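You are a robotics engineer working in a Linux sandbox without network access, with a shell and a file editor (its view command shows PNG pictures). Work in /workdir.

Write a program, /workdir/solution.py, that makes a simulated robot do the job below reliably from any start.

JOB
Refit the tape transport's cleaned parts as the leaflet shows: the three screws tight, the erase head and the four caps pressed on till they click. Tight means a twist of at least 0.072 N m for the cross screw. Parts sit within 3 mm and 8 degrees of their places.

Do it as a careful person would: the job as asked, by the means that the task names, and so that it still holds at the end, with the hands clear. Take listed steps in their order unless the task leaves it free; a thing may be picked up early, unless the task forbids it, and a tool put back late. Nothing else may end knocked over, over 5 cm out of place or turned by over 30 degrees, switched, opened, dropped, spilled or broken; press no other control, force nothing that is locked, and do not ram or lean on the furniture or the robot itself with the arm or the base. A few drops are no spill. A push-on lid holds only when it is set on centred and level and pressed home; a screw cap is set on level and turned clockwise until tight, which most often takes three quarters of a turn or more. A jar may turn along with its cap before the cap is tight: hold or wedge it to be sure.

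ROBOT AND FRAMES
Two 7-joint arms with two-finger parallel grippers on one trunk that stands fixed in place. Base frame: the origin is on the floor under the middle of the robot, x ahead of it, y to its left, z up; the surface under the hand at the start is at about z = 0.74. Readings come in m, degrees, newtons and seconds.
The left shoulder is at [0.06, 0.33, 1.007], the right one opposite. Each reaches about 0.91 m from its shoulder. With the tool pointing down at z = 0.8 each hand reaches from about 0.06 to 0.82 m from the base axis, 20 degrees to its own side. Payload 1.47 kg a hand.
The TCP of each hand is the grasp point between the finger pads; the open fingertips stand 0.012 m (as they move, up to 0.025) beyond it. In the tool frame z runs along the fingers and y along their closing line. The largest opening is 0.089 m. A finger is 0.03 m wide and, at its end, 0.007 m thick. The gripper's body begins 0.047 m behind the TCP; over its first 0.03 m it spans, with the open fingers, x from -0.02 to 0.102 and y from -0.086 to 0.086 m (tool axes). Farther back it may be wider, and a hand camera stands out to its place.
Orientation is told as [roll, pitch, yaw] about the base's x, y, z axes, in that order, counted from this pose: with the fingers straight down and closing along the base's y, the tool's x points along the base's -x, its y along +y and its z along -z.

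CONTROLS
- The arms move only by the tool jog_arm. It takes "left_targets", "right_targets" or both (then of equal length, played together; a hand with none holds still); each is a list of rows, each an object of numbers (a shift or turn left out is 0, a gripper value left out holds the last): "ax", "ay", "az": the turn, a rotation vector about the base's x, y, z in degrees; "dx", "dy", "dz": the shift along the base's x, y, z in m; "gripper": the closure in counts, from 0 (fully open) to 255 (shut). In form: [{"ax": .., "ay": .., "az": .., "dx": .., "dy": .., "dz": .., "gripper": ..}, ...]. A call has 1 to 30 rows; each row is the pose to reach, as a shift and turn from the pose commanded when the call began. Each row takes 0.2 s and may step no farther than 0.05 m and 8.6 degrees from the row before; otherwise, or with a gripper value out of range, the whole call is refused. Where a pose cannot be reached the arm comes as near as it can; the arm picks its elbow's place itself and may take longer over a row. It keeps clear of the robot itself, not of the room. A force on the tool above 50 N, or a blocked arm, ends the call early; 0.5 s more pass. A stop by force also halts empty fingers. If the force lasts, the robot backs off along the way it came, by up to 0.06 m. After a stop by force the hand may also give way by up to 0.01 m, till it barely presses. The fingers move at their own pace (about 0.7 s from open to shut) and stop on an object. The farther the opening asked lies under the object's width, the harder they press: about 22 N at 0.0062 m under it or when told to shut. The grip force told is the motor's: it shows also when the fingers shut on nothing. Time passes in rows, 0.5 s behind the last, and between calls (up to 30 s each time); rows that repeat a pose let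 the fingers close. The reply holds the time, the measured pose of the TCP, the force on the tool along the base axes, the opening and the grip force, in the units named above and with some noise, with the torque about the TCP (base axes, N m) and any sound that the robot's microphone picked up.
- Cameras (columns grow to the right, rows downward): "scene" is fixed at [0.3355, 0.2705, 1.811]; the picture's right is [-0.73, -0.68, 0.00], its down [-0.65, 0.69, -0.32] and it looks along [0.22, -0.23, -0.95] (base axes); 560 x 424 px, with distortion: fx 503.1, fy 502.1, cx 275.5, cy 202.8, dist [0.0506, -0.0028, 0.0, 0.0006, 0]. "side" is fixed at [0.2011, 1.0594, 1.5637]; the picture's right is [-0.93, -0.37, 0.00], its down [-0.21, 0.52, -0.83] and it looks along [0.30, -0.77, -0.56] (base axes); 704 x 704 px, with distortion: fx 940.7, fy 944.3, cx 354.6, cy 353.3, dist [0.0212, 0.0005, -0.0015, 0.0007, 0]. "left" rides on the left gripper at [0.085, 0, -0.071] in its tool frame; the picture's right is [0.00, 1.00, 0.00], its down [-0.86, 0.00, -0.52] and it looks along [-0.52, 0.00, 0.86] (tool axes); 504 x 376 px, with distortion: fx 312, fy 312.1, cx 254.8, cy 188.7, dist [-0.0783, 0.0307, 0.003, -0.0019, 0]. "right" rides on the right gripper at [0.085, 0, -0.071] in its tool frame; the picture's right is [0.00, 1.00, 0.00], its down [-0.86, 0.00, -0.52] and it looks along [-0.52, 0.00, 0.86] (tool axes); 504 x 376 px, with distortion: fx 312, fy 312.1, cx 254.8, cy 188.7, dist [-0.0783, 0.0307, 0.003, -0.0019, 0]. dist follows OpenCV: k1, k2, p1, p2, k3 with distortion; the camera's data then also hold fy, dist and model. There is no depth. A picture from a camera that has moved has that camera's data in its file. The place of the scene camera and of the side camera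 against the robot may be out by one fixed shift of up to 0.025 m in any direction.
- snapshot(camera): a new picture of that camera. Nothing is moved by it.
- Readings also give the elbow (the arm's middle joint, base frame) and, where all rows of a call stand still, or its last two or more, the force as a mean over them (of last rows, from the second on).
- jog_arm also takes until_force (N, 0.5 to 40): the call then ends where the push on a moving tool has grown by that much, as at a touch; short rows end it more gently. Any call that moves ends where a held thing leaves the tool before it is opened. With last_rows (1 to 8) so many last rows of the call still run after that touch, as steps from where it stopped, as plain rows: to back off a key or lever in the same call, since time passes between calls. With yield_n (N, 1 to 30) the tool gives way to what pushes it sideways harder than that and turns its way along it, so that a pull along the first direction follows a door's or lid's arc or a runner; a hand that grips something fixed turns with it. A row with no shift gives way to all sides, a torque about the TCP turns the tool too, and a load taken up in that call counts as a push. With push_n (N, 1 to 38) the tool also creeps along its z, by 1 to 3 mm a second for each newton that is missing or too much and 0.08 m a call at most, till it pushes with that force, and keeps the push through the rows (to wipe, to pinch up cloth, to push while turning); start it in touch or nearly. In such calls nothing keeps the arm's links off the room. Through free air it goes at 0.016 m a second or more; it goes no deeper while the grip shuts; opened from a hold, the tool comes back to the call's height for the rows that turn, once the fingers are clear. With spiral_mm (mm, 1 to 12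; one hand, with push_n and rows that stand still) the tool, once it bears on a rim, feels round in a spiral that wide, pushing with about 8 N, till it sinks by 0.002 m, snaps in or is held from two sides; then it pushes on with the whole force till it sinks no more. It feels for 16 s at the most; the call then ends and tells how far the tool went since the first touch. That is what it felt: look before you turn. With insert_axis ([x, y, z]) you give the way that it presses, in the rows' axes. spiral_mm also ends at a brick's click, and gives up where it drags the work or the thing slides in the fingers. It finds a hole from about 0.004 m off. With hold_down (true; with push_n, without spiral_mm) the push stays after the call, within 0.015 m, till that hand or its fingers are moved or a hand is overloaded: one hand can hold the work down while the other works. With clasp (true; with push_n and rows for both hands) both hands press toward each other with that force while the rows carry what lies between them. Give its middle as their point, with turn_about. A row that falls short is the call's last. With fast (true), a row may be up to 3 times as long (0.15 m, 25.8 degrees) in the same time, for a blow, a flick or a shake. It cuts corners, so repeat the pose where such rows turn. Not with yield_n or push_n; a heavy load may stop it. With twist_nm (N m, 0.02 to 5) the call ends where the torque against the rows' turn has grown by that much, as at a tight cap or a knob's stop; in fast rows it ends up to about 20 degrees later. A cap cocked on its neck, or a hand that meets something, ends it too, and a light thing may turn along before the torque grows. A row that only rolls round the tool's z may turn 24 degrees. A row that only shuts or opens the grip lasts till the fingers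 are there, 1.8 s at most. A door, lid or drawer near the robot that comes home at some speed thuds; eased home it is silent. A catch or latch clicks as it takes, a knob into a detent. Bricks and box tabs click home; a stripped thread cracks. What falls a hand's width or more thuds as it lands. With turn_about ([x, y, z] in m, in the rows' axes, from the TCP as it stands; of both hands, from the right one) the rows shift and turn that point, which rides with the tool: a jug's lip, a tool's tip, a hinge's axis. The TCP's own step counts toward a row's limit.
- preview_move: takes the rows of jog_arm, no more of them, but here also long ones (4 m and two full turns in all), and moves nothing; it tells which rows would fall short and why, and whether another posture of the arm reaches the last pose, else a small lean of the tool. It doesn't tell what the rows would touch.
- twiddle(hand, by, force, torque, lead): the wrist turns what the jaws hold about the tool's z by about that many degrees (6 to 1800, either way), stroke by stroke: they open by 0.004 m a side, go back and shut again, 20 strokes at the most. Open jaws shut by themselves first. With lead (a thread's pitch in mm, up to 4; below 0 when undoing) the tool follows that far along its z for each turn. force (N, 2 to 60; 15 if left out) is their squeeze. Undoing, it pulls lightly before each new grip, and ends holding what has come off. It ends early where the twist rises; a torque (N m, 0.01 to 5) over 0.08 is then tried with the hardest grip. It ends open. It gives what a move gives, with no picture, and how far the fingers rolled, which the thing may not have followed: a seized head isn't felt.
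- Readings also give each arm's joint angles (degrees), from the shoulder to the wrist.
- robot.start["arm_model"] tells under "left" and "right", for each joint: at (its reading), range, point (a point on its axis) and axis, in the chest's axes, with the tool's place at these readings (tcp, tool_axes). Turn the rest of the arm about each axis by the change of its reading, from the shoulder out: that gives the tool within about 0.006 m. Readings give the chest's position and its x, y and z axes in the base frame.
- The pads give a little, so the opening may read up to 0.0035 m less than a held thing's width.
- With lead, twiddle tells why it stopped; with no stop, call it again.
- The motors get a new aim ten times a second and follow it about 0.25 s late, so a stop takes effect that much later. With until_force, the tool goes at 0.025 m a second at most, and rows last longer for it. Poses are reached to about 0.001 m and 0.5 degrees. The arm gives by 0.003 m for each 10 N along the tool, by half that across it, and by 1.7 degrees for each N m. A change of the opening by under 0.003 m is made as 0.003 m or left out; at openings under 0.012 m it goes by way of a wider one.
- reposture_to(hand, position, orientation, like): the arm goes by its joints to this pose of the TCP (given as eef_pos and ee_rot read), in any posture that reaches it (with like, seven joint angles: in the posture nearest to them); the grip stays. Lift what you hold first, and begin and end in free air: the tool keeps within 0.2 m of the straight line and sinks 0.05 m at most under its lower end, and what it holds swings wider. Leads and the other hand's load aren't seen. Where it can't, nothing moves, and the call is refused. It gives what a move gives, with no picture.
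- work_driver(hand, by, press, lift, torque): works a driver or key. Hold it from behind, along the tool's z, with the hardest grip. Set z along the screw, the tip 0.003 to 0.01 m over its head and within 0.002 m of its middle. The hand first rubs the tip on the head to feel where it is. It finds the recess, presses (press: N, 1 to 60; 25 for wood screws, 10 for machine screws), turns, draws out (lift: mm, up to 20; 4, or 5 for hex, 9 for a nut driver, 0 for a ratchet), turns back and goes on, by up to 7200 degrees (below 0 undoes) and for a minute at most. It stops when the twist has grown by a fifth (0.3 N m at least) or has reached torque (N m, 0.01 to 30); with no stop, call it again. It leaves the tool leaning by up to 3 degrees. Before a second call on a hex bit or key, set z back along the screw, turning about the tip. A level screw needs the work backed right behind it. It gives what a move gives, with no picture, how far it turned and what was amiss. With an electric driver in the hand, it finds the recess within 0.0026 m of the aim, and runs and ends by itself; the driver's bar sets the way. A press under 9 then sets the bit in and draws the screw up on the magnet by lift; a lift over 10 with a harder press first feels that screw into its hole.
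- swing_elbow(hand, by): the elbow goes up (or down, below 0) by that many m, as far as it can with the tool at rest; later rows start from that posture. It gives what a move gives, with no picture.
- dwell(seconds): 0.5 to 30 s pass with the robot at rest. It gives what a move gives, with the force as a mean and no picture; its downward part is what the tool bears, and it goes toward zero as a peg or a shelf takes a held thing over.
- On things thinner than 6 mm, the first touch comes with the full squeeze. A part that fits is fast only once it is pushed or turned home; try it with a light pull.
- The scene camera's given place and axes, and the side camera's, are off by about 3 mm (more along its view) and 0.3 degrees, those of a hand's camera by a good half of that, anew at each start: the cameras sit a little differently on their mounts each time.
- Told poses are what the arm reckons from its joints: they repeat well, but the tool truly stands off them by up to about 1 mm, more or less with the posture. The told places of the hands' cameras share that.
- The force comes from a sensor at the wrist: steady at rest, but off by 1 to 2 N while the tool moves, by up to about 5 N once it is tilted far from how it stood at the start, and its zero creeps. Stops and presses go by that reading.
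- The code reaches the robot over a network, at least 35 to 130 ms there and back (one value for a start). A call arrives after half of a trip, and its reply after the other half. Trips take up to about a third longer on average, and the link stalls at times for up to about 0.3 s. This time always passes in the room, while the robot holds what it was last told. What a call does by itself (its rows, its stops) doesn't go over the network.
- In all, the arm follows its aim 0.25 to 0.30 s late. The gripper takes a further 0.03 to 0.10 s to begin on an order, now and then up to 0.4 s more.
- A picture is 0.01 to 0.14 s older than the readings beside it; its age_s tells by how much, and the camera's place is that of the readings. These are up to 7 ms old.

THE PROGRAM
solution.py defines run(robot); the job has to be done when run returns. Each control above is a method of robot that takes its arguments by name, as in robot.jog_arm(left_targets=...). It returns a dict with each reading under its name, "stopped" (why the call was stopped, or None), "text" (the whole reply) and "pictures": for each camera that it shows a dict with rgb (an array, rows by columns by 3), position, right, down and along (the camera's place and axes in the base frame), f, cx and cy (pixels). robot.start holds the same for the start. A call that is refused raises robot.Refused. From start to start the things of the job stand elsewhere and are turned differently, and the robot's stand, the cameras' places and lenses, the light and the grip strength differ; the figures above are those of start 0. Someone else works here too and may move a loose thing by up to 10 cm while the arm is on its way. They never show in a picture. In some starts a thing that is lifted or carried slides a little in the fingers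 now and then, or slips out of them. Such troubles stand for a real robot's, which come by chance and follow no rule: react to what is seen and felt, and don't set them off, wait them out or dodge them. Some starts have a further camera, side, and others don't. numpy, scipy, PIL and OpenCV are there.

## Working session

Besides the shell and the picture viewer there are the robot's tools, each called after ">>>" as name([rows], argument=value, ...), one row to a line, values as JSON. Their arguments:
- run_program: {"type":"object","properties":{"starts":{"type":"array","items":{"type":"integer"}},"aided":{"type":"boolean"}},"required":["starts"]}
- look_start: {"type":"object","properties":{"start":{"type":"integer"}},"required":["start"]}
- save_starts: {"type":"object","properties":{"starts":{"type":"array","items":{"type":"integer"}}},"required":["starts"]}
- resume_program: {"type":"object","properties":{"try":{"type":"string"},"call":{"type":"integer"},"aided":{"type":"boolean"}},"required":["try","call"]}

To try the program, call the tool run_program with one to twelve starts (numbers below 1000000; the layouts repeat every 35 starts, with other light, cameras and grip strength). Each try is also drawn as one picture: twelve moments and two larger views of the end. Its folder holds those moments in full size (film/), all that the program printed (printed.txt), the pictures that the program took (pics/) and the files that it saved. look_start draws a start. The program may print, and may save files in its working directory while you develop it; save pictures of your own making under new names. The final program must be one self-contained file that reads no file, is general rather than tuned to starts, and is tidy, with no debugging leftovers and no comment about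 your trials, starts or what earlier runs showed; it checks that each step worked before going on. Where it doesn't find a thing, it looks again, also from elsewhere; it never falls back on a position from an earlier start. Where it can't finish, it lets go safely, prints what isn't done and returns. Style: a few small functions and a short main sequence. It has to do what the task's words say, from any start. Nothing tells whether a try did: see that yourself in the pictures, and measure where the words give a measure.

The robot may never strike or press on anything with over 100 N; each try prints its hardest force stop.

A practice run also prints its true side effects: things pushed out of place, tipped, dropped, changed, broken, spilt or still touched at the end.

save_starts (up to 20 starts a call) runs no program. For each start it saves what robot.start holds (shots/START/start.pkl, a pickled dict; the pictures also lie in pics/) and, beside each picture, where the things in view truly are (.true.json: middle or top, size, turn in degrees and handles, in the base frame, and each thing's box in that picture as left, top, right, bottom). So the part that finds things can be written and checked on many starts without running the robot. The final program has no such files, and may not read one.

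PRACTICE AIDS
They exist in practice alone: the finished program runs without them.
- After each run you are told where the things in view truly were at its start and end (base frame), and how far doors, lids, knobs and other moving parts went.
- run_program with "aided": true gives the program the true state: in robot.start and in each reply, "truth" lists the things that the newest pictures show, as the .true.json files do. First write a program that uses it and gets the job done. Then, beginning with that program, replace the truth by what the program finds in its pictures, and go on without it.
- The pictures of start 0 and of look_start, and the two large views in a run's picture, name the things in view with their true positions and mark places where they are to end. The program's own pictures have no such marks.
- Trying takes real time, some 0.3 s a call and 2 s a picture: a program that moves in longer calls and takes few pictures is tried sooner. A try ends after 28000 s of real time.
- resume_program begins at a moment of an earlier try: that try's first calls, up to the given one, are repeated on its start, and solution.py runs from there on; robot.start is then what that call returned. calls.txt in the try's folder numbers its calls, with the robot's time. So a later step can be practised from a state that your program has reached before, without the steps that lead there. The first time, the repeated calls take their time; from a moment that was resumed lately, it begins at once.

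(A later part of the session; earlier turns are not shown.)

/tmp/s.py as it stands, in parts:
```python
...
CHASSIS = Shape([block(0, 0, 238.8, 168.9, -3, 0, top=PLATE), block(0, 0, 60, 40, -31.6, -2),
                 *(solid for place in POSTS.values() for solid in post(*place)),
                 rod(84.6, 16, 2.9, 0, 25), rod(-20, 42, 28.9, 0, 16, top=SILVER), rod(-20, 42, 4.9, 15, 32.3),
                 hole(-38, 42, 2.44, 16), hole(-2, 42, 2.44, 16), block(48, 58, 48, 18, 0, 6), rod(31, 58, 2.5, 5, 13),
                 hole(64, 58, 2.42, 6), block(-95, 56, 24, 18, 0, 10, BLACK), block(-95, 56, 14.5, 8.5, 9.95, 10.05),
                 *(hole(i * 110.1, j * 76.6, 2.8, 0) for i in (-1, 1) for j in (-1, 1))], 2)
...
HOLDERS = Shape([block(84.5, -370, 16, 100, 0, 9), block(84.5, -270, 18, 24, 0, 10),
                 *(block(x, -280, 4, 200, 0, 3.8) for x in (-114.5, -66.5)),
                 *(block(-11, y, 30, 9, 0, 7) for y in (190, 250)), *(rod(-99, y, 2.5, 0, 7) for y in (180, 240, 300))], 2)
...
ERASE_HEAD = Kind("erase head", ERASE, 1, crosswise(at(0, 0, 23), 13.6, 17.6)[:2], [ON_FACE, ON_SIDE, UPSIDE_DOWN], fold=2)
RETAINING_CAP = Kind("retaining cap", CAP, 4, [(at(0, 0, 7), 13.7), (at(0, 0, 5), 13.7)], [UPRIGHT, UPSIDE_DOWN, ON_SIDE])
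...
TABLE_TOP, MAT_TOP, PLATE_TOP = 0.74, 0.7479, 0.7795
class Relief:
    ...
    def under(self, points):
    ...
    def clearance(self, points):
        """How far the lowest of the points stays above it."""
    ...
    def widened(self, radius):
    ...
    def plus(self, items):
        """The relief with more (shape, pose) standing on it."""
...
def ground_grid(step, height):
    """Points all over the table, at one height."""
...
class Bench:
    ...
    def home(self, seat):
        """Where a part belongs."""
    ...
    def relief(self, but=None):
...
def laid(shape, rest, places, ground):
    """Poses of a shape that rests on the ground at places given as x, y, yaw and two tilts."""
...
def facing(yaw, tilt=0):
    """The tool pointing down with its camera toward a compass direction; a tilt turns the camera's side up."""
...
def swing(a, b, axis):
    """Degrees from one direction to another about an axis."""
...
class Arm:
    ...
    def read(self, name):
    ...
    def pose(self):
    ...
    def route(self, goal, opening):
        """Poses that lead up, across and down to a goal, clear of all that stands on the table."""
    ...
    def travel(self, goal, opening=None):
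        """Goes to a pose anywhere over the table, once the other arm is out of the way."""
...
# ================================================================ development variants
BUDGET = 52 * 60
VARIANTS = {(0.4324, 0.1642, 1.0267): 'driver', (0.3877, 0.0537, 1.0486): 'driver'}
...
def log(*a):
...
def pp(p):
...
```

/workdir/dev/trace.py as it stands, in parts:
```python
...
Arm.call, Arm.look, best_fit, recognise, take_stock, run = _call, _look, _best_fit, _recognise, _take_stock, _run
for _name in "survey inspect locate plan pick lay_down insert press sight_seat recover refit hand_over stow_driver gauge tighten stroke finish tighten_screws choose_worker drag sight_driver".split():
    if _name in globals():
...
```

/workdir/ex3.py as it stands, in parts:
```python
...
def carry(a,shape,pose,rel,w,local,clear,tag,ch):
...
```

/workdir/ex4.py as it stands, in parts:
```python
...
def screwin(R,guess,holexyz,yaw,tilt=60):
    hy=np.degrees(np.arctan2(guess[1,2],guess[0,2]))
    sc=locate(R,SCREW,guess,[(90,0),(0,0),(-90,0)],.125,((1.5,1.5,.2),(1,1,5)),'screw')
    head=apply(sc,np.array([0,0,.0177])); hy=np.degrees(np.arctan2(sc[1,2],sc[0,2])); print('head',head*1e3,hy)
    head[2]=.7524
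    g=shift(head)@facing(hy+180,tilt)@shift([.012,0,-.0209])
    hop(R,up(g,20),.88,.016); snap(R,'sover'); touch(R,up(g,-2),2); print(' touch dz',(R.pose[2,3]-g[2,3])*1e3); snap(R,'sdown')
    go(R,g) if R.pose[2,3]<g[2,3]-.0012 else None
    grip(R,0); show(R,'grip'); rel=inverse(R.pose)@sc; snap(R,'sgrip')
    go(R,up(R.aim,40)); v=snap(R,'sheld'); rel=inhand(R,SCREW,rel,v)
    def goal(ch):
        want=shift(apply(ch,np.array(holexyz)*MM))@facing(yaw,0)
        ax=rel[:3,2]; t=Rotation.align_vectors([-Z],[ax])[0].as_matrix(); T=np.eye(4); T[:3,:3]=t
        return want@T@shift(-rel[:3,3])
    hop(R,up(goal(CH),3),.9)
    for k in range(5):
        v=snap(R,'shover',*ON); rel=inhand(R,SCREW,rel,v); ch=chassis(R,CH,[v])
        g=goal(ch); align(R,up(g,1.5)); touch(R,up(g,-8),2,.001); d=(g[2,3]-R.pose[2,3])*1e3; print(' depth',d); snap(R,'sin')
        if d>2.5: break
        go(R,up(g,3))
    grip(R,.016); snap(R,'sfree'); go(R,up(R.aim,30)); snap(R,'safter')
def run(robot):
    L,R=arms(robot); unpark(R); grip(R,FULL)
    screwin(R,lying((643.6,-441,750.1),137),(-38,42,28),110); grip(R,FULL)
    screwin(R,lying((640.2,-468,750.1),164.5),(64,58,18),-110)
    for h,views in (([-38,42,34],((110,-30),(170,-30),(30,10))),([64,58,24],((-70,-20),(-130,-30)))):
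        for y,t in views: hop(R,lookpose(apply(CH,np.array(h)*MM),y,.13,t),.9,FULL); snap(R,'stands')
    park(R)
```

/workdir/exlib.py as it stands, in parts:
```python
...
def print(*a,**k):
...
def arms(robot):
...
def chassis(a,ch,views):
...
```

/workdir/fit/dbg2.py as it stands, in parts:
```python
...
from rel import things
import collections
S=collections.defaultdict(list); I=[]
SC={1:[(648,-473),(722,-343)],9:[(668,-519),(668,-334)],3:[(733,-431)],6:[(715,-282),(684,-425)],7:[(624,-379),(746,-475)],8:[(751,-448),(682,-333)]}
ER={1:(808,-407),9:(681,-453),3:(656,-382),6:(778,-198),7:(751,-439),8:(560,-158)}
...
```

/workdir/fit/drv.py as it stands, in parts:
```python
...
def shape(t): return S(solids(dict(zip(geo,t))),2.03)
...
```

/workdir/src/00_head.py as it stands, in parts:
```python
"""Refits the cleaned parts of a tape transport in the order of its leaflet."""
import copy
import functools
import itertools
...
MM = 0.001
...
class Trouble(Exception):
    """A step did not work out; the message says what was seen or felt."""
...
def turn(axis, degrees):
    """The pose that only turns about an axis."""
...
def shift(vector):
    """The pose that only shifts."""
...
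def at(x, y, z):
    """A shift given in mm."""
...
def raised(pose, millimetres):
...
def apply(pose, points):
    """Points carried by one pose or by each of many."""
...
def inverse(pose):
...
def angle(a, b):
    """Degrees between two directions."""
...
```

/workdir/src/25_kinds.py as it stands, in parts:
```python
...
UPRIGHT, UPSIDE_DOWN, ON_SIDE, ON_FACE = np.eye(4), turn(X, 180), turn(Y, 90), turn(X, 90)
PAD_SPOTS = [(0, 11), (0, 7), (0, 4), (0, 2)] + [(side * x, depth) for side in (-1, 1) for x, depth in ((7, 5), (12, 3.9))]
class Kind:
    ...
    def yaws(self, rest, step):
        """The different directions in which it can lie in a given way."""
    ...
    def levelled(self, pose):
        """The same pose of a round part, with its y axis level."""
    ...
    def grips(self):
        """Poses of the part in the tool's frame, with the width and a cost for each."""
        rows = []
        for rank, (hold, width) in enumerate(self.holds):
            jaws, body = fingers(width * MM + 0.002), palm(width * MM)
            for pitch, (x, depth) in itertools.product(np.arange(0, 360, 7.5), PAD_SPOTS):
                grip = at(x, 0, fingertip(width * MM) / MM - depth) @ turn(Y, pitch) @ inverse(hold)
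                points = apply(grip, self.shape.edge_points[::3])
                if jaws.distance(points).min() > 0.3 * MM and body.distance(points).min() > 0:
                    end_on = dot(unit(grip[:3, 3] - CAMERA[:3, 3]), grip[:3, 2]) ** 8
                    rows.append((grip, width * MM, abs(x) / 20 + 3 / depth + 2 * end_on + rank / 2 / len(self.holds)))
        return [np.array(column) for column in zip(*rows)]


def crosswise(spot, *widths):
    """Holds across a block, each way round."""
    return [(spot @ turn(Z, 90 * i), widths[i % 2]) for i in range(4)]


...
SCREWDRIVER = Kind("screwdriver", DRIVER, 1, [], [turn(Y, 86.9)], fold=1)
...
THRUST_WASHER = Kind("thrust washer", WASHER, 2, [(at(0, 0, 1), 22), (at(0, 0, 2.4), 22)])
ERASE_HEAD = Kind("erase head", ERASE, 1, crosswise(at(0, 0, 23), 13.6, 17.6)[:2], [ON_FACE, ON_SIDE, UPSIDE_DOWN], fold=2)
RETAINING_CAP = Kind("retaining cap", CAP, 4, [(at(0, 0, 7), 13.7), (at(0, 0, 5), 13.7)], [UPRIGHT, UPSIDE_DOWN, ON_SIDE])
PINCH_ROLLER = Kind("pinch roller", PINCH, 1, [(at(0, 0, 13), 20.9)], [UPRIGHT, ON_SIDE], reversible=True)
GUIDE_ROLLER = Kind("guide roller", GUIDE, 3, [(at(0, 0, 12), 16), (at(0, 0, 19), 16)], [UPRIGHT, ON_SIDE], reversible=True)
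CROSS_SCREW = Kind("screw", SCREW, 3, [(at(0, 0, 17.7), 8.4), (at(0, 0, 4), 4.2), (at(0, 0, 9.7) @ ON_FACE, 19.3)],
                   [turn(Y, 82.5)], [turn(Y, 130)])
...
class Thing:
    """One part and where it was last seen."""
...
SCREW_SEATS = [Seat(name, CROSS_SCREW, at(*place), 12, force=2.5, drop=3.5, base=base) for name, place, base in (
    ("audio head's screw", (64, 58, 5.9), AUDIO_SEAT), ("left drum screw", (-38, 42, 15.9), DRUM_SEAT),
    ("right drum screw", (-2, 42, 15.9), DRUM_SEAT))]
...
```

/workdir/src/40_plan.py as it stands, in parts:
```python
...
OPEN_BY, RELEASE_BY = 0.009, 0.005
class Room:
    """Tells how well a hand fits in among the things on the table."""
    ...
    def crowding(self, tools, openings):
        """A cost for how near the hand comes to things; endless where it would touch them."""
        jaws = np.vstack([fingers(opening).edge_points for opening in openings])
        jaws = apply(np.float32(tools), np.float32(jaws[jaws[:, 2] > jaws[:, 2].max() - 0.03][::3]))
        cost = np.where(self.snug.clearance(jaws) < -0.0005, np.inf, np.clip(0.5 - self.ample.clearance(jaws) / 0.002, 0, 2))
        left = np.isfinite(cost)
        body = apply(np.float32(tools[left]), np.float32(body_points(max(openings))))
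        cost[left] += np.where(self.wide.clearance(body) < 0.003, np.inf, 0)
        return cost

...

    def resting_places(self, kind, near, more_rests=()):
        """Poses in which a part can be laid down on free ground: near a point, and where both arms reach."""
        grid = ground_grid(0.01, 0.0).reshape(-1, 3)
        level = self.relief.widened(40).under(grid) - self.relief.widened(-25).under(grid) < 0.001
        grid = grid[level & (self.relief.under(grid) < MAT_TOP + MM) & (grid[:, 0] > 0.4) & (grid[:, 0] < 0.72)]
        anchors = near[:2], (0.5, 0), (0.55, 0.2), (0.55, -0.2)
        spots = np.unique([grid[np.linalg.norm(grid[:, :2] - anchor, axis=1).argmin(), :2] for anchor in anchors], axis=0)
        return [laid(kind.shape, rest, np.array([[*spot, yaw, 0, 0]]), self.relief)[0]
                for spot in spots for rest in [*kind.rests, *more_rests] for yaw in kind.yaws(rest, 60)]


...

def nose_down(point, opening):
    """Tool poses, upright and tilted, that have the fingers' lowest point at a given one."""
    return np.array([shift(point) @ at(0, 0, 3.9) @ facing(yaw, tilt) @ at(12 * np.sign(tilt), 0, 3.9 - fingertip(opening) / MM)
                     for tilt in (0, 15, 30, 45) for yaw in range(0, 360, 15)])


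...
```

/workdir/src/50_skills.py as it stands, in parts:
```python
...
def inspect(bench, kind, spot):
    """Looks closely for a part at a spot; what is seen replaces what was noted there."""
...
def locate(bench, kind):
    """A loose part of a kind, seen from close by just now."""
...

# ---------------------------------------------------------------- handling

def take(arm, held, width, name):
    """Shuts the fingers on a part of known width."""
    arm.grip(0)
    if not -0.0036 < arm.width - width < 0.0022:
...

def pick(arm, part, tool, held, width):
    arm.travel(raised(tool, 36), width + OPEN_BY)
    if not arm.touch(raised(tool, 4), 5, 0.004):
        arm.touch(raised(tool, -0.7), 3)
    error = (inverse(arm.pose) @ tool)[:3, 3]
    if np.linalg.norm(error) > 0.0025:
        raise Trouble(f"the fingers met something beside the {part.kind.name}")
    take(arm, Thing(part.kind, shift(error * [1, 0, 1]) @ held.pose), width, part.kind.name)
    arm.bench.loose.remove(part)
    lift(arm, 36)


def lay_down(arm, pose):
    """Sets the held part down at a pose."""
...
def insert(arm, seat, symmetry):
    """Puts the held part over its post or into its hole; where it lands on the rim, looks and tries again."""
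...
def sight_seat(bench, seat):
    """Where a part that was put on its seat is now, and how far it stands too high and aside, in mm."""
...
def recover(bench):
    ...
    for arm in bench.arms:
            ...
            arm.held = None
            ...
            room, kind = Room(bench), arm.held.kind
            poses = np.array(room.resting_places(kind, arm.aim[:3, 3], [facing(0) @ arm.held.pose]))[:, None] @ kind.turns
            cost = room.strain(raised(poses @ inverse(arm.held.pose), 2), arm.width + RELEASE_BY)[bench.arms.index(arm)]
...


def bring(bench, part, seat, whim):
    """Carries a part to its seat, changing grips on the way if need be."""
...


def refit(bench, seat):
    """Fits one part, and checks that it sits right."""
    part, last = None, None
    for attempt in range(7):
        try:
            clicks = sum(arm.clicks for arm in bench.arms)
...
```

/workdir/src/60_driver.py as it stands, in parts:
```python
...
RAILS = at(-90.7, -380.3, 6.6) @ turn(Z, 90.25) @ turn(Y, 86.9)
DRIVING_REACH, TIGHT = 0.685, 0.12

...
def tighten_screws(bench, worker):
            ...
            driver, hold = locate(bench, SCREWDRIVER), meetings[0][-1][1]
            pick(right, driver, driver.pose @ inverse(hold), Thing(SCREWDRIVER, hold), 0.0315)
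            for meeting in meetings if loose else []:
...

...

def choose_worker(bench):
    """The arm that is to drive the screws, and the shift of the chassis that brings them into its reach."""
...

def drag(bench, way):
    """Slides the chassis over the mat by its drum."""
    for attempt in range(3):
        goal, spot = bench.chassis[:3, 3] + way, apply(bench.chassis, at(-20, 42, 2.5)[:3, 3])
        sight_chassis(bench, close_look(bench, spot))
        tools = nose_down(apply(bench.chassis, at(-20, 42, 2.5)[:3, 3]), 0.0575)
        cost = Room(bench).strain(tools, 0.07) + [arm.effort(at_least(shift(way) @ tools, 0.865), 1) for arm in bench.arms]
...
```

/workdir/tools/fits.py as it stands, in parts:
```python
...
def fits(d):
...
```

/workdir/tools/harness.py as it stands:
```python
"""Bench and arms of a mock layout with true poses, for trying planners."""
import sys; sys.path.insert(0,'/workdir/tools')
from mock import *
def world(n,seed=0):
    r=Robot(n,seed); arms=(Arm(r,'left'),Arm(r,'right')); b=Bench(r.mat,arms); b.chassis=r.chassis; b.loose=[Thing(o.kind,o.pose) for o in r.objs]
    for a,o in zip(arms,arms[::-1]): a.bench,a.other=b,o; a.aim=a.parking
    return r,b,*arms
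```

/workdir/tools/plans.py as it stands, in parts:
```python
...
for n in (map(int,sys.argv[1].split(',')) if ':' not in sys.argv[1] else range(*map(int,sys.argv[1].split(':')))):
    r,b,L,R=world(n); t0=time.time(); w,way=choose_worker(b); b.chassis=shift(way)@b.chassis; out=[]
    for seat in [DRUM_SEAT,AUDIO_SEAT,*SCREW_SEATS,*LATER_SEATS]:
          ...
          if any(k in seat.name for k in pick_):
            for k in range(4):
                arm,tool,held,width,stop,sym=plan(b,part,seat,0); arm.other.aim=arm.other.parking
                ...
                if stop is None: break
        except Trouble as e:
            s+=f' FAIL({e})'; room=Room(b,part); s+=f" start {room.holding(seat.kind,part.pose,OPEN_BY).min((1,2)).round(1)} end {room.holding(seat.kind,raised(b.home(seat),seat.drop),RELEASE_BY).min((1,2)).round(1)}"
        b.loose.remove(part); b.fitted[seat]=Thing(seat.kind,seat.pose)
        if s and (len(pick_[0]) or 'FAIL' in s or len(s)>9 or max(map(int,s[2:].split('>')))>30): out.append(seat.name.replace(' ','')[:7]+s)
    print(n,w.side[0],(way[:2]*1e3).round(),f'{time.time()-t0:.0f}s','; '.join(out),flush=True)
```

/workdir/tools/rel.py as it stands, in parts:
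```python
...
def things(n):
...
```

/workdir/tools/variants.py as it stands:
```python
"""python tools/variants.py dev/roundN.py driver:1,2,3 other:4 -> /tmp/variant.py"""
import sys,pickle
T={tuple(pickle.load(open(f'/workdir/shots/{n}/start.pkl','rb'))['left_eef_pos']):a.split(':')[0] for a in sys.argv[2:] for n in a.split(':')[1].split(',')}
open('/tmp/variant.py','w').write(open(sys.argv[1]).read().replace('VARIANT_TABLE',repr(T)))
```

```bash
cd /workdir && python - <<'E'
s=open('src/40_plan.py').read()
a=s.index('    def resting_places'); b=s.index('def nose_down')
s=s[:a]+'''    def resting_places(self, kind, near, rests=(), taken=()):
        """Poses in which a part can be laid down on free ground: near a point, and where both arms reach."""
        grid, ground = ground_grid(0.01, 0.0).reshape(-1, 3), self.relief.plus(taken)
        level = ground.widened(40).under(grid) - ground.widened(-25).under(grid) < 0.001
        grid = grid[level & (ground.under(grid) < MAT_TOP + MM) & (grid[:, 0] > 0.4) & (grid[:, 0] < 0.72)]
        anchors = near[:2], (0.5, 0), (0.55, 0.2), (0.55, -0.2)
        spots = np.unique([grid[np.linalg.norm(grid[:, :2] - anchor, axis=1).argmin(), :2] for anchor in anchors], axis=0)
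        return [laid(kind.shape, rest, np.array([[*spot, yaw, 0, 0]]), ground)[0]
                for spot in spots for rest in rests or kind.rests for yaw in kind.yaws(rest, 60)]


def cheapest(cost, what):
    if not np.isfinite(cost.min()):
        raise Trouble(f"no hand can get at the {what}")
    return np.unravel_index(cost.argmin(), cost.shape)


Move = collections.namedtuple("Move", "arm tool held width opening stop turn")


def plan(bench, part, goals, whim):
    """The next move of a part toward a goal (a seat, or a pose on the table), by way of other stops if one grip won't do."""
    kind, room = part.kind, Room(bench, part)
    grips, widths, own = kind.grips
    own = own + whim * bench.chance.random(len(own))

    def holding(stop):
        if isinstance(stop, Seat):
            return room.holding(kind, raised(bench.home(stop), stop.drop), RELEASE_BY) + (stop not in goals[:1])
        return room.holding(kind, stop, OPEN_BY)

    spares = OPEN_BY, OPEN_BY / 2
    starts = np.array([room.holding(kind, part.pose, spare) + 2 * i for i, spare in enumerate(spares)])
    start, stops, ends = starts.min((0, 2)), list(goals), [holding(goal) for goal in goals]
    if (start + np.min(ends, (0, 2)) + own).min() > 10:
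        stops += room.resting_places(kind, part.middle)
        stops += [seat for seat in SCREW_SEATS[1:] if kind is CROSS_SCREW and seat not in bench.fitted]
        ends += [holding(stop) for stop in stops[len(goals):]]
    least = np.min(ends, 2)
    legs = np.array([(one + least + own).min((1, 2)) + 3 for one in least])
    to_go = np.where(np.arange(len(stops)) < len(goals), 0, np.inf)
    for _ in range(2):
        to_go = np.minimum(to_go, (legs + to_go).min(1))
    stop, side, grip = cheapest(start + least + own + to_go[:, None, None], kind.name)
    spare, first_turn = cheapest(starts[:, side, :, grip], kind.name)
    return Move(bench.arms[side], part.pose @ kind.turns[first_turn] @ inverse(grips[grip]), Thing(kind, grips[grip]),
                widths[grip], widths[grip] + spares[spare], stops[stop], kind.turns[ends[stop][side, :, grip].argmin()])


'''+s[b:]
open('src/40_plan.py','w').write(s)
s=open('src/00_head.py').read()
s=s.replace("import copy\n","import collections\nimport copy\n")
open('src/00_head.py','w').write(s)
s=open('src/25_kinds.py').read()
s=s.replace("""            for pitch, (x, depth) in itertools.product(np.arange(0, 360, 7.5), PAD_SPOTS):
""","""            pitches = [0] if abs(hold[2, 1]) > 0.9 else np.arange(0, 360, 7.5)
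            for pitch, (x, depth) in itertools.product(pitches, PAD_SPOTS):
""")
s=s.replace("""def crosswise(""","""def endwise(length):
    return at(0, 0, length / 2) @ ON_FACE, length


def crosswise(""")
s=s.replace("""(at(0, 0, 5), 13.7)], [UPRIGHT,""","""(at(0, 0, 5), 13.7), endwise(11)],
                     [UPRIGHT,""")
s=s.replace("""[(at(0, 0, 13), 20.9)]""","""[(at(0, 0, 13), 20.9), endwise(20)]""")
s=s.replace("""(at(0, 0, 19), 16)], [UPRIGHT""","""(at(0, 0, 19), 16), endwise(22)],
                    [UPRIGHT""")
s=s.replace("""(at(0, 0, 9.7) @ ON_FACE, 19.3)]""","""endwise(19.3)]""")
open('src/25_kinds.py','w').write(s)
s=open('src/50_skills.py').read()
s=s.replace("""def pick(arm, part, tool, held, width):
    arm.travel(raised(tool, 36), width + OPEN_BY)
""","""def pick(part, arm, tool, held, width, opening):
    arm.travel(raised(tool, 36), opening)
""")
s=s.replace("room.resting_places(kind, arm.aim[:3, 3], [facing(0) @ arm.held.pose])","room.resting_places(kind, arm.aim[:3, 3], kind.rests + [facing(0) @ arm.held.pose])")
a=s.index('def bring'); b=s.index('def refit')
s=s[:a]+'''def carry(bench, part, goals, whim):
    """Makes one move of a part toward a goal; gives the stop that it came to."""
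    move = plan(bench, part, goals, whim)
    pick(part, *move[:5])
    if isinstance(move.stop, Seat):
        insert(move.arm, move.stop, move.turn)
    else:
        lay_down(move.arm, move.stop @ move.turn)
    return move.stop


def bring(bench, part, seat, whim):
    """Carries a part to its seat, changing grips on the way if need be; one that stands on its head is tipped over first."""
    kind = seat.kind
    for _ in range(5):
        goals = [seat]
        if (part.pose @ kind.turns)[:, 2, 2].max() < -0.9:
            slants = [turn(Y, slant) @ turn(Z, yaw) for slant in (97.5, 112.5) for yaw in (0, 90)[:1 + (kind.fold < 3)]]
            goals = Room(bench, part).resting_places(kind, part.middle, slants)
        stop = carry(bench, part, goals, whim)
        if stop is seat:
            return
        if isinstance(stop, Seat):
            bench.loose.append(part := Thing(kind, sight_seat(bench, stop)[0]))
        else:
            part = inspect(bench, kind, bench.loose[-1].middle) or locate(bench, kind)
    raise Trouble(f"the {kind.name} cannot be turned the right way up")


'''+s[b:]
open('src/50_skills.py','w').write(s)
s=open('src/60_driver.py').read()
s=s.replace("pick(right, driver, driver.pose @ inverse(hold), Thing(SCREWDRIVER, hold), 0.0315)","pick(driver, right, driver.pose @ inverse(hold), Thing(SCREWDRIVER, hold), 0.0315, 0.044)")
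a=s.index('def choose_worker'); b=s.index('def drag')
s=s[:a]+'''def in_the_way(bench, points, shifts, margins):
    """For each shift of the chassis, which points it would come nearer to than their margins."""
    places = apply(inverse(bench.chassis), points - shifts[:, None, None] * np.linspace(0, 1, 12)[:, None, None])
    gaps = (abs(places[..., :2]) - [0.12, 0.085]).max(-1)
    return gaps.min(1) < np.minimum(margins, gaps[:, 0] - MM)


def crowded_parts(bench, shifts):
    middles = np.reshape([apply(part.pose, part.shape.middle) for part in bench.loose], (-1, 3))
    return in_the_way(bench, middles, shifts, [min(part.shape.radius, 0.03) + 0.015 for part in bench.loose])


def choose_worker(bench):
    """The arm that is to drive the screws, and the shift of the chassis that brings them into its reach."""
    holes = apply(bench.chassis, [seat.pose[:3, 3] for seat in SCREW_SEATS])
    shifts = np.array([[x, y, 0] for x in range(-150, 1, 5) for y in range(-150, 151, 5)]) * MM
    lengths = np.linalg.norm(shifts, axis=1)
    spans = np.array([np.linalg.norm((holes + shifts[:, None] - arm.shoulder)[..., :2], axis=2).max(1) for arm in bench.arms])
    cost = (lengths > 0) + lengths / 0.03 + (np.maximum(spans - DRIVING_REACH, 0) / 0.015) ** 2
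    cost += 50 * in_the_way(bench, apply(bench.mat, HOLDERS.corners[::5]), shifts, 0.015).any(1)
    cost += crowded_parts(bench, shifts) @ [6 if part.kind is THRUST_WASHER else 1.5 for part in bench.loose]
    side, best = cheapest(cost + [[0], [0.3]], "screws")
    return bench.arms[side], shifts[best]


def clear_way(bench, way):
    """Sets aside the parts that a shift of the chassis would push."""
    taken = [(CHASSIS, shift(share * way) @ bench.chassis) for share in (0.5, 1)]
    for _ in range(8):
        part = next(itertools.compress(bench.loose, crowded_parts(bench, way[None])[0]), None)
        if part is None:
            return
        if part := inspect(bench, part.kind, part.middle):
            carry(bench, part, Room(bench, part).resting_places(part.kind, part.middle, taken=taken), 0)
    raise Trouble("parts keep lying in the way of the chassis")


'''+s[b:]
s=s.replace("DRIVING_REACH, TIGHT = 0.685, 0.12","DRIVING_REACH, TIGHT = 0.673, 0.12")
s=s.replace("""        goal, spot = bench.chassis[:3, 3] + way, apply(bench.chassis, at(-20, 42, 2.5)[:3, 3])
""","""        goal, spot = bench.chassis[:3, 3] + way, apply(bench.chassis, at(-20, 42, 2.5)[:3, 3])
        clear_way(bench, way)
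""")
open('src/60_driver.py','w').write(s)
s=open('tools/plans.py').read()
a=s.index("            for k in range(4):"); b=s.index("        except Trouble")
s=s[:a]+'''            for k in range(5):
                goals=[seat]; kind=seat.kind; flip=(part.pose @ kind.turns)[:, 2, 2].max() < -0.9
                if flip: goals=Room(b, part).resting_places(kind, part.middle, [turn(Y, slant) @ turn(Z, yaw) for slant in (97.5, 112.5) for yaw in (0, 90)[:1 + (kind.fold < 3)]])
                arm,tool,held,width,opening,stop,sym=plan(b,part,goals,0); arm.other.aim=arm.other.parking
                arm.route(raised(tool,36),opening); arm.aim=raised(tool,36); arm.held=held; b.loose.remove(part); S=isinstance(stop,Seat)
                end=(b.home(stop) if S else stop)@sym@inverse(held.pose); goal=raised(end,seat.entry+9 if S else 14)
                s+=f' {arm.side[0]}{angle(tool[:3,2],-Z):.0f}>{angle(end[:3,2],-Z):.0f}'+'s'*(S and stop is not seat)+'f'*bool(flip)+'n'*bool(opening-width<.008)+'e'*bool(abs(held.pose[1,2])>.9)
                if stop is not seat:
                    P=kind.levelled(end@held.pose)
                    if abs(P[2,2])<.5 and kind is not CROSS_SCREW: P=laid(kind.shape,turn(Y,90)@turn(Z,90*(abs(P[2,1])>.5)),np.array([[*apply(P,kind.shape.middle)[:2],swing(X,P[:3,2]*[1,1,0],Z),0,0]]),b.bare)[0]
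                    part=Thing(kind,P)
                try: arm.route(goal,width)
                finally: b.loose.append(part); arm.held=None
                arm.aim=goal
                if stop is seat: break
            else: s+=' FAIL loop'
'''+s[b:]
s=s.replace("b.chassis=shift(way)@b.chassis; out=[]","""out=[]
    for part in list(itertools.compress(b.loose, crowded_parts(b, way[None])[0])):
        try: m=plan(b,part,Room(b, part).resting_places(part.kind, part.middle, taken=[(CHASSIS, shift(k * way) @ b.chassis) for k in (0.5, 1)]),0); part.pose=m.stop; out.append('aside '+part.kind.name)
        except Trouble as e: out.append(f'aside FAIL {e}')
    b.chassis=shift(way)@b.chassis""").replace("max(map(int,s[2:].split('>')))>30","max(map(int,s[2:].rstrip('sfne').split('>')))>30")
open('tools/plans.py','w').write(s)
E
sed -i 's/ plan pick / plan pick clear_way /' dev/trace.py
export OMP_NUM_THREADS=1; (timeout 570 python tools/plans.py 3,7,9,15,20,21,1,5,6 > /tmp/m0.txt 2>&1 & timeout 570 python tools/plans.py 23,24,25,26,27,31,34,11,22 > /tmp/m1.txt 2>&1; wait); cat /tmp/m0.txt /tmp/m1.txt
```

```text
3 l [-20.  10.] 37s audiohe l0>0 r68>15s l0>0; leftdru r8>8 r68>15; rightdr r0>0 r68>15; erasehe r30>38f r30>60; take-up r0>68f r0>0 l68>22
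7 r [0. 0.] 33s audiohe r60>22; leftdru l0>0 r68>15; rightdr l8>7 r68>15; erasehe r0>0 r60>30; middleg r0>0e r60>30; pinchca r0>0e r60>30
9 r [0. 0.] 33s audiohe l0>0 r60>22; leftdru l0>0 r68>15; rightdr r0>0 r68>15; erasehe r8>60f r0>0 l60>30; pinchca r15>0e r68>22
15 l [0. 0.] 35s audiohe l0>0 l60>22; leftdru r7>7 l68>15; rightdr l0>0 r68>15; erasehe r0>0 r68>22; leftgui l0>0e l60>30; pinchca r15>0e r68>22
20 r [-125.  -40.] 28s aside guide roller; audiohe l0>0 r60>22; leftdru l68>15; rightdr l68>15; erasehe r68>22
21 l [0. 0.] 32s audiohe r0>0 r68>15s l0>0; leftdru l0>0 r68>15; rightdr r0>0 r68>15; erasehe l0>0 l68>22; rightgu l15>15e l52>38
1 r [0. 0.] 24s audiohe r52>30; leftdru r0>0 r60>22; rightdr l0>0 l68>15; erasehe l30>38f r0>0 r68>22; idlerwh l38>38
5 r [0. 0.] 32s audiohe l0>0 l60>22; leftdru l0>0 l68>15s r0>0; rightdr r0>0 l60>22; erasehe l7>8 r60>30; rightgu r0>15e r53>38
6 r [0. 0.] 26s audiohe r15>15 l68>15; leftdru r0>0 r68>15; rightdr l8>7 l68>15; erasehe FAIL(no hand can get at the erase head) start [inf 0.3] end [1.  0.2]
23 r [-60. -25.] 35s aside guide roller; aside screw; audiohe l0>0 r60>22; leftdru r68>15; rightdr l0>0 r68>15; erasehe l0>0 l60>30
24 l [-65.  35.] 34s aside guide roller; aside retaining cap; audiohe l45>38; leftdru r68>15; rightdr l0>0 r68>15; erasehe r0>0 l68>22
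25 l [0. 0.] 30s audiohe r8>7 l60>22; leftdru r0>0 l68>15; rightdr FAIL(no hand can get at the screw) start [inf inf] end [0.1 0.2]; erasehe r68>22; middleg l0>0e l60>30
26 r [0. 0.] 43s audiohe r0>0 l60>22; leftdru r0>0 r68>15; rightdr r0>0 l68>15; erasehe r8>8 l60>30; supplyc FAIL(no hand can get at the retaining cap) start [inf inf] end [0.8 0.2]; idlerca FAIL(no hand can get at the retaining cap) start [inf 0.5] end [0.5 0.3]; pinchca r60>8f r0>0 l68>22
27 r [-40.   0.] 29s audiohe r45>38; leftdru l0>0 l68>15; rightdr r68>15; erasehe r8>7 r60>30; supplyc r60>8f r0>0 l68>22
31 r [-75. -35.] 37s aside guide roller; audiohe r8>8 r60>22; leftdru FAIL(no hand can get at the screw) start [inf inf] end [0.5 0.3]; rightdr l0>0 r60>22; erasehe r7>60f l30>60; middleg l15>15e r60>30
34 l [0. 0.] 25s audiohe l60>22s l0>0; leftdru FAIL(no hand can get at the screw) start [inf inf] end [0.1 0.1]; rightdr l0>0 l68>15; erasehe l0>0 l60>30
11 r [-20.   0.] 28s audiohe l0>0 r60>22; leftdru l0>0 r68>15; rightdr r0>0 r68>15; erasehe r30>38f r0>0 l60>30; rightgu l38>38
22 r [-60. -15.] 26s audiohe r15>15 r7>7; audiohe l7>7 r60>22; leftdru r68>15; rightdr l0>0 r68>15; erasehe l8>7 r60>30
```

```bash
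cd /workdir && cat > /tmp/t.py <<'E'
import sys; sys.path.insert(0,'/workdir/tools')
from harness import *
for n,kind in ((26,RETAINING_CAP),(25,CROSS_SCREW),(31,CROSS_SCREW),(34,CROSS_SCREW),(6,ERASE_HEAD)):
    r,b,L,R=world(n); print(n,pp(b.mat),pp(b.chassis))
    for t in b.loose:
        if t.kind is kind:
            room=Room(b,t); c=room.holding(kind,t.pose,.0045); ok=np.isfinite(c).any((0,1)); G=kind.grips[0][ok]
            print('  ',pp(inverse(b.mat)@t.pose),c.min((1,2)).round(1),sorted({int(swing(-g[:3,2],Z,Y)) for g in G}))
print([ (t['centre'],t['tilt'],t['yaw']) for t in things(26) if 'cap' in t['name']])
E
python /tmp/t.py
```

```text
26 [624.0, -60.0, 747.9, 0.0, 0.0, 0.0] [644.0, -64.0, 779.5, 0.0, 0.0, 95.0]
   [166.0, 2.0, 3.1, -180.0, 0.0, -132.0] [inf inf] []
   [144.2, -168.6, 5.2, 82.0, 90.0, 0.0] [inf 0.5] [180]
   [36.0, -243.0, 0.1, 0.0, 0.0, -69.0] [inf 0.2] [-37, -30, -22, -15, -7, 0, 7, 15, 22, 29, 37, 45, 52, 60]
   [169.0, -350.0, 3.1, -180.0, 0.0, -97.0] [inf 0.6] [-172, -165, -157, -149, -142, -135, -127, -120, 150, 157, 165, 172]
25 [674.0, -10.0, 747.9, 0.0, 0.0, 0.0] [604.0, -12.0, 779.5, 0.0, 0.0, 31.0]
   [-258.8, -261.8, -5.8, -0.0, 82.5, -3.3] [inf 0.4] [52, 60, 67, 75, 82]
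   [39.7, -337.9, 2.1, -0.0, 82.5, 81.3] [inf 0.5] [-112, -104, -97, -89, -82, -75, -67, -59, -52, -45, -37, 52, 60, 67, 75, 82, 90, 97, 105, 112, 120, 127]
   [-187.9, 63.9, -5.8, 0.0, 82.5, -145.1] [inf inf] []
31 [674.0, -60.0, 747.9, 0.0, 0.0, 0.0] [713.0, -60.0, 779.5, 0.0, 0.0, -90.0]
   [120.2, -156.9, 2.1, 0.0, 82.5, -147.5] [inf 0.8] [-75, -67, -59, -52, -30, 60, 67, 75]
   [111.6, 199.4, 2.1, 0.0, 82.5, 75.6] [inf inf] []
   [-250.5, 340.8, -5.8, -0.0, 82.5, -37.1] [0.4 inf] [-82, -75, 52, 60, 67, 75, 82]
34 [624.0, 40.0, 747.9, 0.0, 0.0, 0.0] [578.0, -25.0, 779.5, 0.0, 0.0, -6.0]
   [-77.9, 292.0, 2.1, -0.0, 82.5, -42.9] [0.3 inf] [-112, -104, -97, -89, -82, -75, -67, -59, -52, -45, -37, -30, -22, 52, 60, 67, 75, 82, 90, 97, 105, 112, 120, 127, 135, 142]
   [73.6, 41.4, 2.1, 0.0, 82.5, -12.9] [inf inf] []
   [63.2, 484.6, -5.8, 0.0, 82.5, -32.1] [0.4 inf] [-112, -104, -97, -89, -82, -75, 75, 82, 90, 97, 105, 112, 120]
6 [624.0, -160.0, 747.9, 0.0, 0.0, 0.0] [556.0, -130.0, 779.5, 0.0, 0.0, -164.0]
   [-39.7, -136.3, 8.8, -132.9, 90.0, 0.0] [inf 0.3] [-127, -120, -112, -104, -97, -89, -82, -75, -67, -59, -52, 82, 90, 97, 105, 112, 120, 127, 135, 142, 150]
[([0.79, -0.058, 0.745], 180, 48.0), ([0.769, -0.234, 0.747], 86, -82.0), ([0.66, -0.303, 0.753], 0, -69.0), ([0.793, -0.41, 0.745], 180, 83.0)]
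```

```bash
cd /workdir && python - <<'E'
s=open('src/25_kinds.py').read()
s=s.replace("[:2], [ON_FACE, ON_SIDE, UPSIDE_DOWN], fold=2)","[:2],\n                  [ON_FACE, ON_SIDE, UPSIDE_DOWN, UPRIGHT], fold=2)")
open('src/25_kinds.py','w').write(s)
s=open('src/40_plan.py').read()
s=s.replace("cost[left] += np.where(self.wide.clearance(body) < 0.003, np.inf, 0)","cost[left] += np.where(self.ample.clearance(body) < 0.001, np.inf, 3 * (self.wide.clearance(body) < 0.003))")
open('src/40_plan.py','w').write(s)
E
export OMP_NUM_THREADS=1; (timeout 570 python tools/plans.py 6,26,25,13 > /tmp/m0.txt 2>&1 & timeout 570 python tools/plans.py 31,34,18,19,28 > /tmp/m1.txt 2>&1; wait); cat /tmp/m0.txt /tmp/m1.txt
```

```text
6 r [0. 0.] 37s audiohe r15>15 l68>15; leftdru r0>0 r68>15; rightdr l8>7 l68>15; erasehe r30>38f l30>60 r7>7
26 r [0. 0.] 50s audiohe r0>0 l60>22; leftdru r0>0 r68>15; rightdr r0>0 l68>15; erasehe r8>8 l60>30; supplyc FAIL(no hand can get at the retaining cap) start [inf inf] end [0.8 0.2]; idlerca FAIL(no hand can get at the retaining cap) start [inf 0.5] end [0.5 0.3]; pinchca r60>8f r0>0 l68>22
25 l [0. 0.] 35s audiohe r8>7 l60>22; leftdru r0>0 l68>15; rightdr FAIL(no hand can get at the screw) start [inf inf] end [0.1 0.2]; erasehe r30>38f l30>60; middleg l0>0e l60>30
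13 r [0. 0.] 29s audiohe l0>0 l60>22; leftdru l0>0 r0>0 r60>22; rightdr l0>0 l68>15; erasehe l38>38
31 r [-75. -35.] 46s aside guide roller; audiohe r8>8 r60>22; leftdru FAIL(no hand can get at the screw) start [inf inf] end [0.5 0.3]; rightdr l0>0 r60>22; middleg l15>15e r60>30
34 l [0. 0.] 30s audiohe l60>22s l0>0; leftdru FAIL(no hand can get at the screw) start [inf inf] end [0.1 0.1]; rightdr l0>0 l68>15; erasehe l0>0 l60>30
18 r [0. 0.] 39s audiohe l8>8 r68>15; leftdru l0>0 r68>15; rightdr r0>0 r68>15; erasehe r7>7f r7>60f r0>0 r68>22
19 l [0. 0.] 30s audiohe l0>0 l60>22; leftdru l0>0 l68>15; rightdr l0>0 l68>15; erasehe r30>38f l30>60
28 l [0. 0.] 25s audiohe r52>30; leftdru r0>0 r68>15; rightdr r0>0 r68>15
```

```bash
cd /workdir && sed -i 's/    for attempt in range(7):\n        try/XX/' src/50_skills.py && python - <<'E'
s=open('src/50_skills.py').read()
s=s.replace("    for attempt in range(7):\n        try:","    for attempt in range(ATTEMPTS):\n        try:")
s=s.replace("# ---------------------------------------------------------------- handling\n","# ---------------------------------------------------------------- handling\n\nATTEMPTS = 7\n\n")
open('src/50_skills.py','w').write(s)
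s=open('dev/round1.py').read()
s=s.replace("BUDGET = 52 * 60","BUDGET, ATTEMPTS = 45 * 60, 3")
open('dev/round1.py','w').write(s)
E
python tools/variants.py dev/round1.py driver:0,12,4,15,1; sh mk.sh dev /tmp/variant.py; export OMP_NUM_THREADS=1; cp solution.py /tmp/s.py; (timeout 330 python tools/mock.py /tmp/s.py 20 > /tmp/m0.txt 2>&1 & timeout 330 python tools/mock.py /tmp/s.py 3 > /tmp/m1.txt 2>&1; wait); cut -c1-250 /tmp/m0.txt /tmp/m1.txt | grep -v 'seated [a-z]\|laid screw ' ; grep -h '!!\|CRASH' mock/3/log.txt mock/20/log.txt; (for i in $(seq 60); do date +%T; top -bn1 | sed -n '3p;8,11p'; sleep 60; done > /tmp/top.txt 2>&1 &)
```

```text
== layout 20
   MOCK t=70 touch load
   MOCK t=71 laid guide roller drop -0.4
   MOCK t=244 touch load
   MOCK t=580 touch fingers
   MOCK t=619 touch fingers
   MOCK t=641 touch fingers
   MOCK t=643 laid supply reel drop -0.0
   MOCK t=696 touch fingers
   MOCK t=698 laid supply reel drop 0.0
   MOCK t=751 touch fingers
== layout 3
   MOCK t=210 touch load
   MOCK t=251 touch fingers
   MOCK t=325 touch load
   MOCK t=362 touch fingers
   MOCK t=410 touch fingers
   MOCK t=611 touch fingers
   MOCK t=649 touch fingers
   MOCK t=670 touch fingers
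   MOCK t=672 laid supply reel drop -0.0
   MOCK t=726 touch fingers
   MOCK t=728 laid supply reel drop 0.0
   MOCK t=781 touch fingers
   MOCK t=783 laid supply reel drop -0.0
failed: the fingers did not find the supply reel
   MOCK t=836 touch fingers
  672.6 #477    !! Trouble the fingers did not find the supply reel 
  728.8 #530    !! Trouble the fingers did not find the supply reel 
  783.8 #583    !! Trouble the fingers did not find the supply reel 
  821.3 #622   !! Trouble the fingers did not find the supply reel 
  836.2 #634    !! Trouble the fingers met something beside the take-up reel 
  888.2 #685    !! Trouble the fingers met something beside the take-up reel 
  643.7 #455    !! Trouble the fingers did not find the supply reel 
  698.7 #508    !! Trouble the fingers did not find the supply reel 
  751.5 #559    !! Trouble the fingers met something beside the supply reel 
  789.4 #598   !! Trouble the fingers met something beside the supply reel 
  804.3 #610    !! Trouble the fingers met something beside the take-up reel 
  856.9 #661    !! Trouble the fingers met something beside the take-up reel 
```

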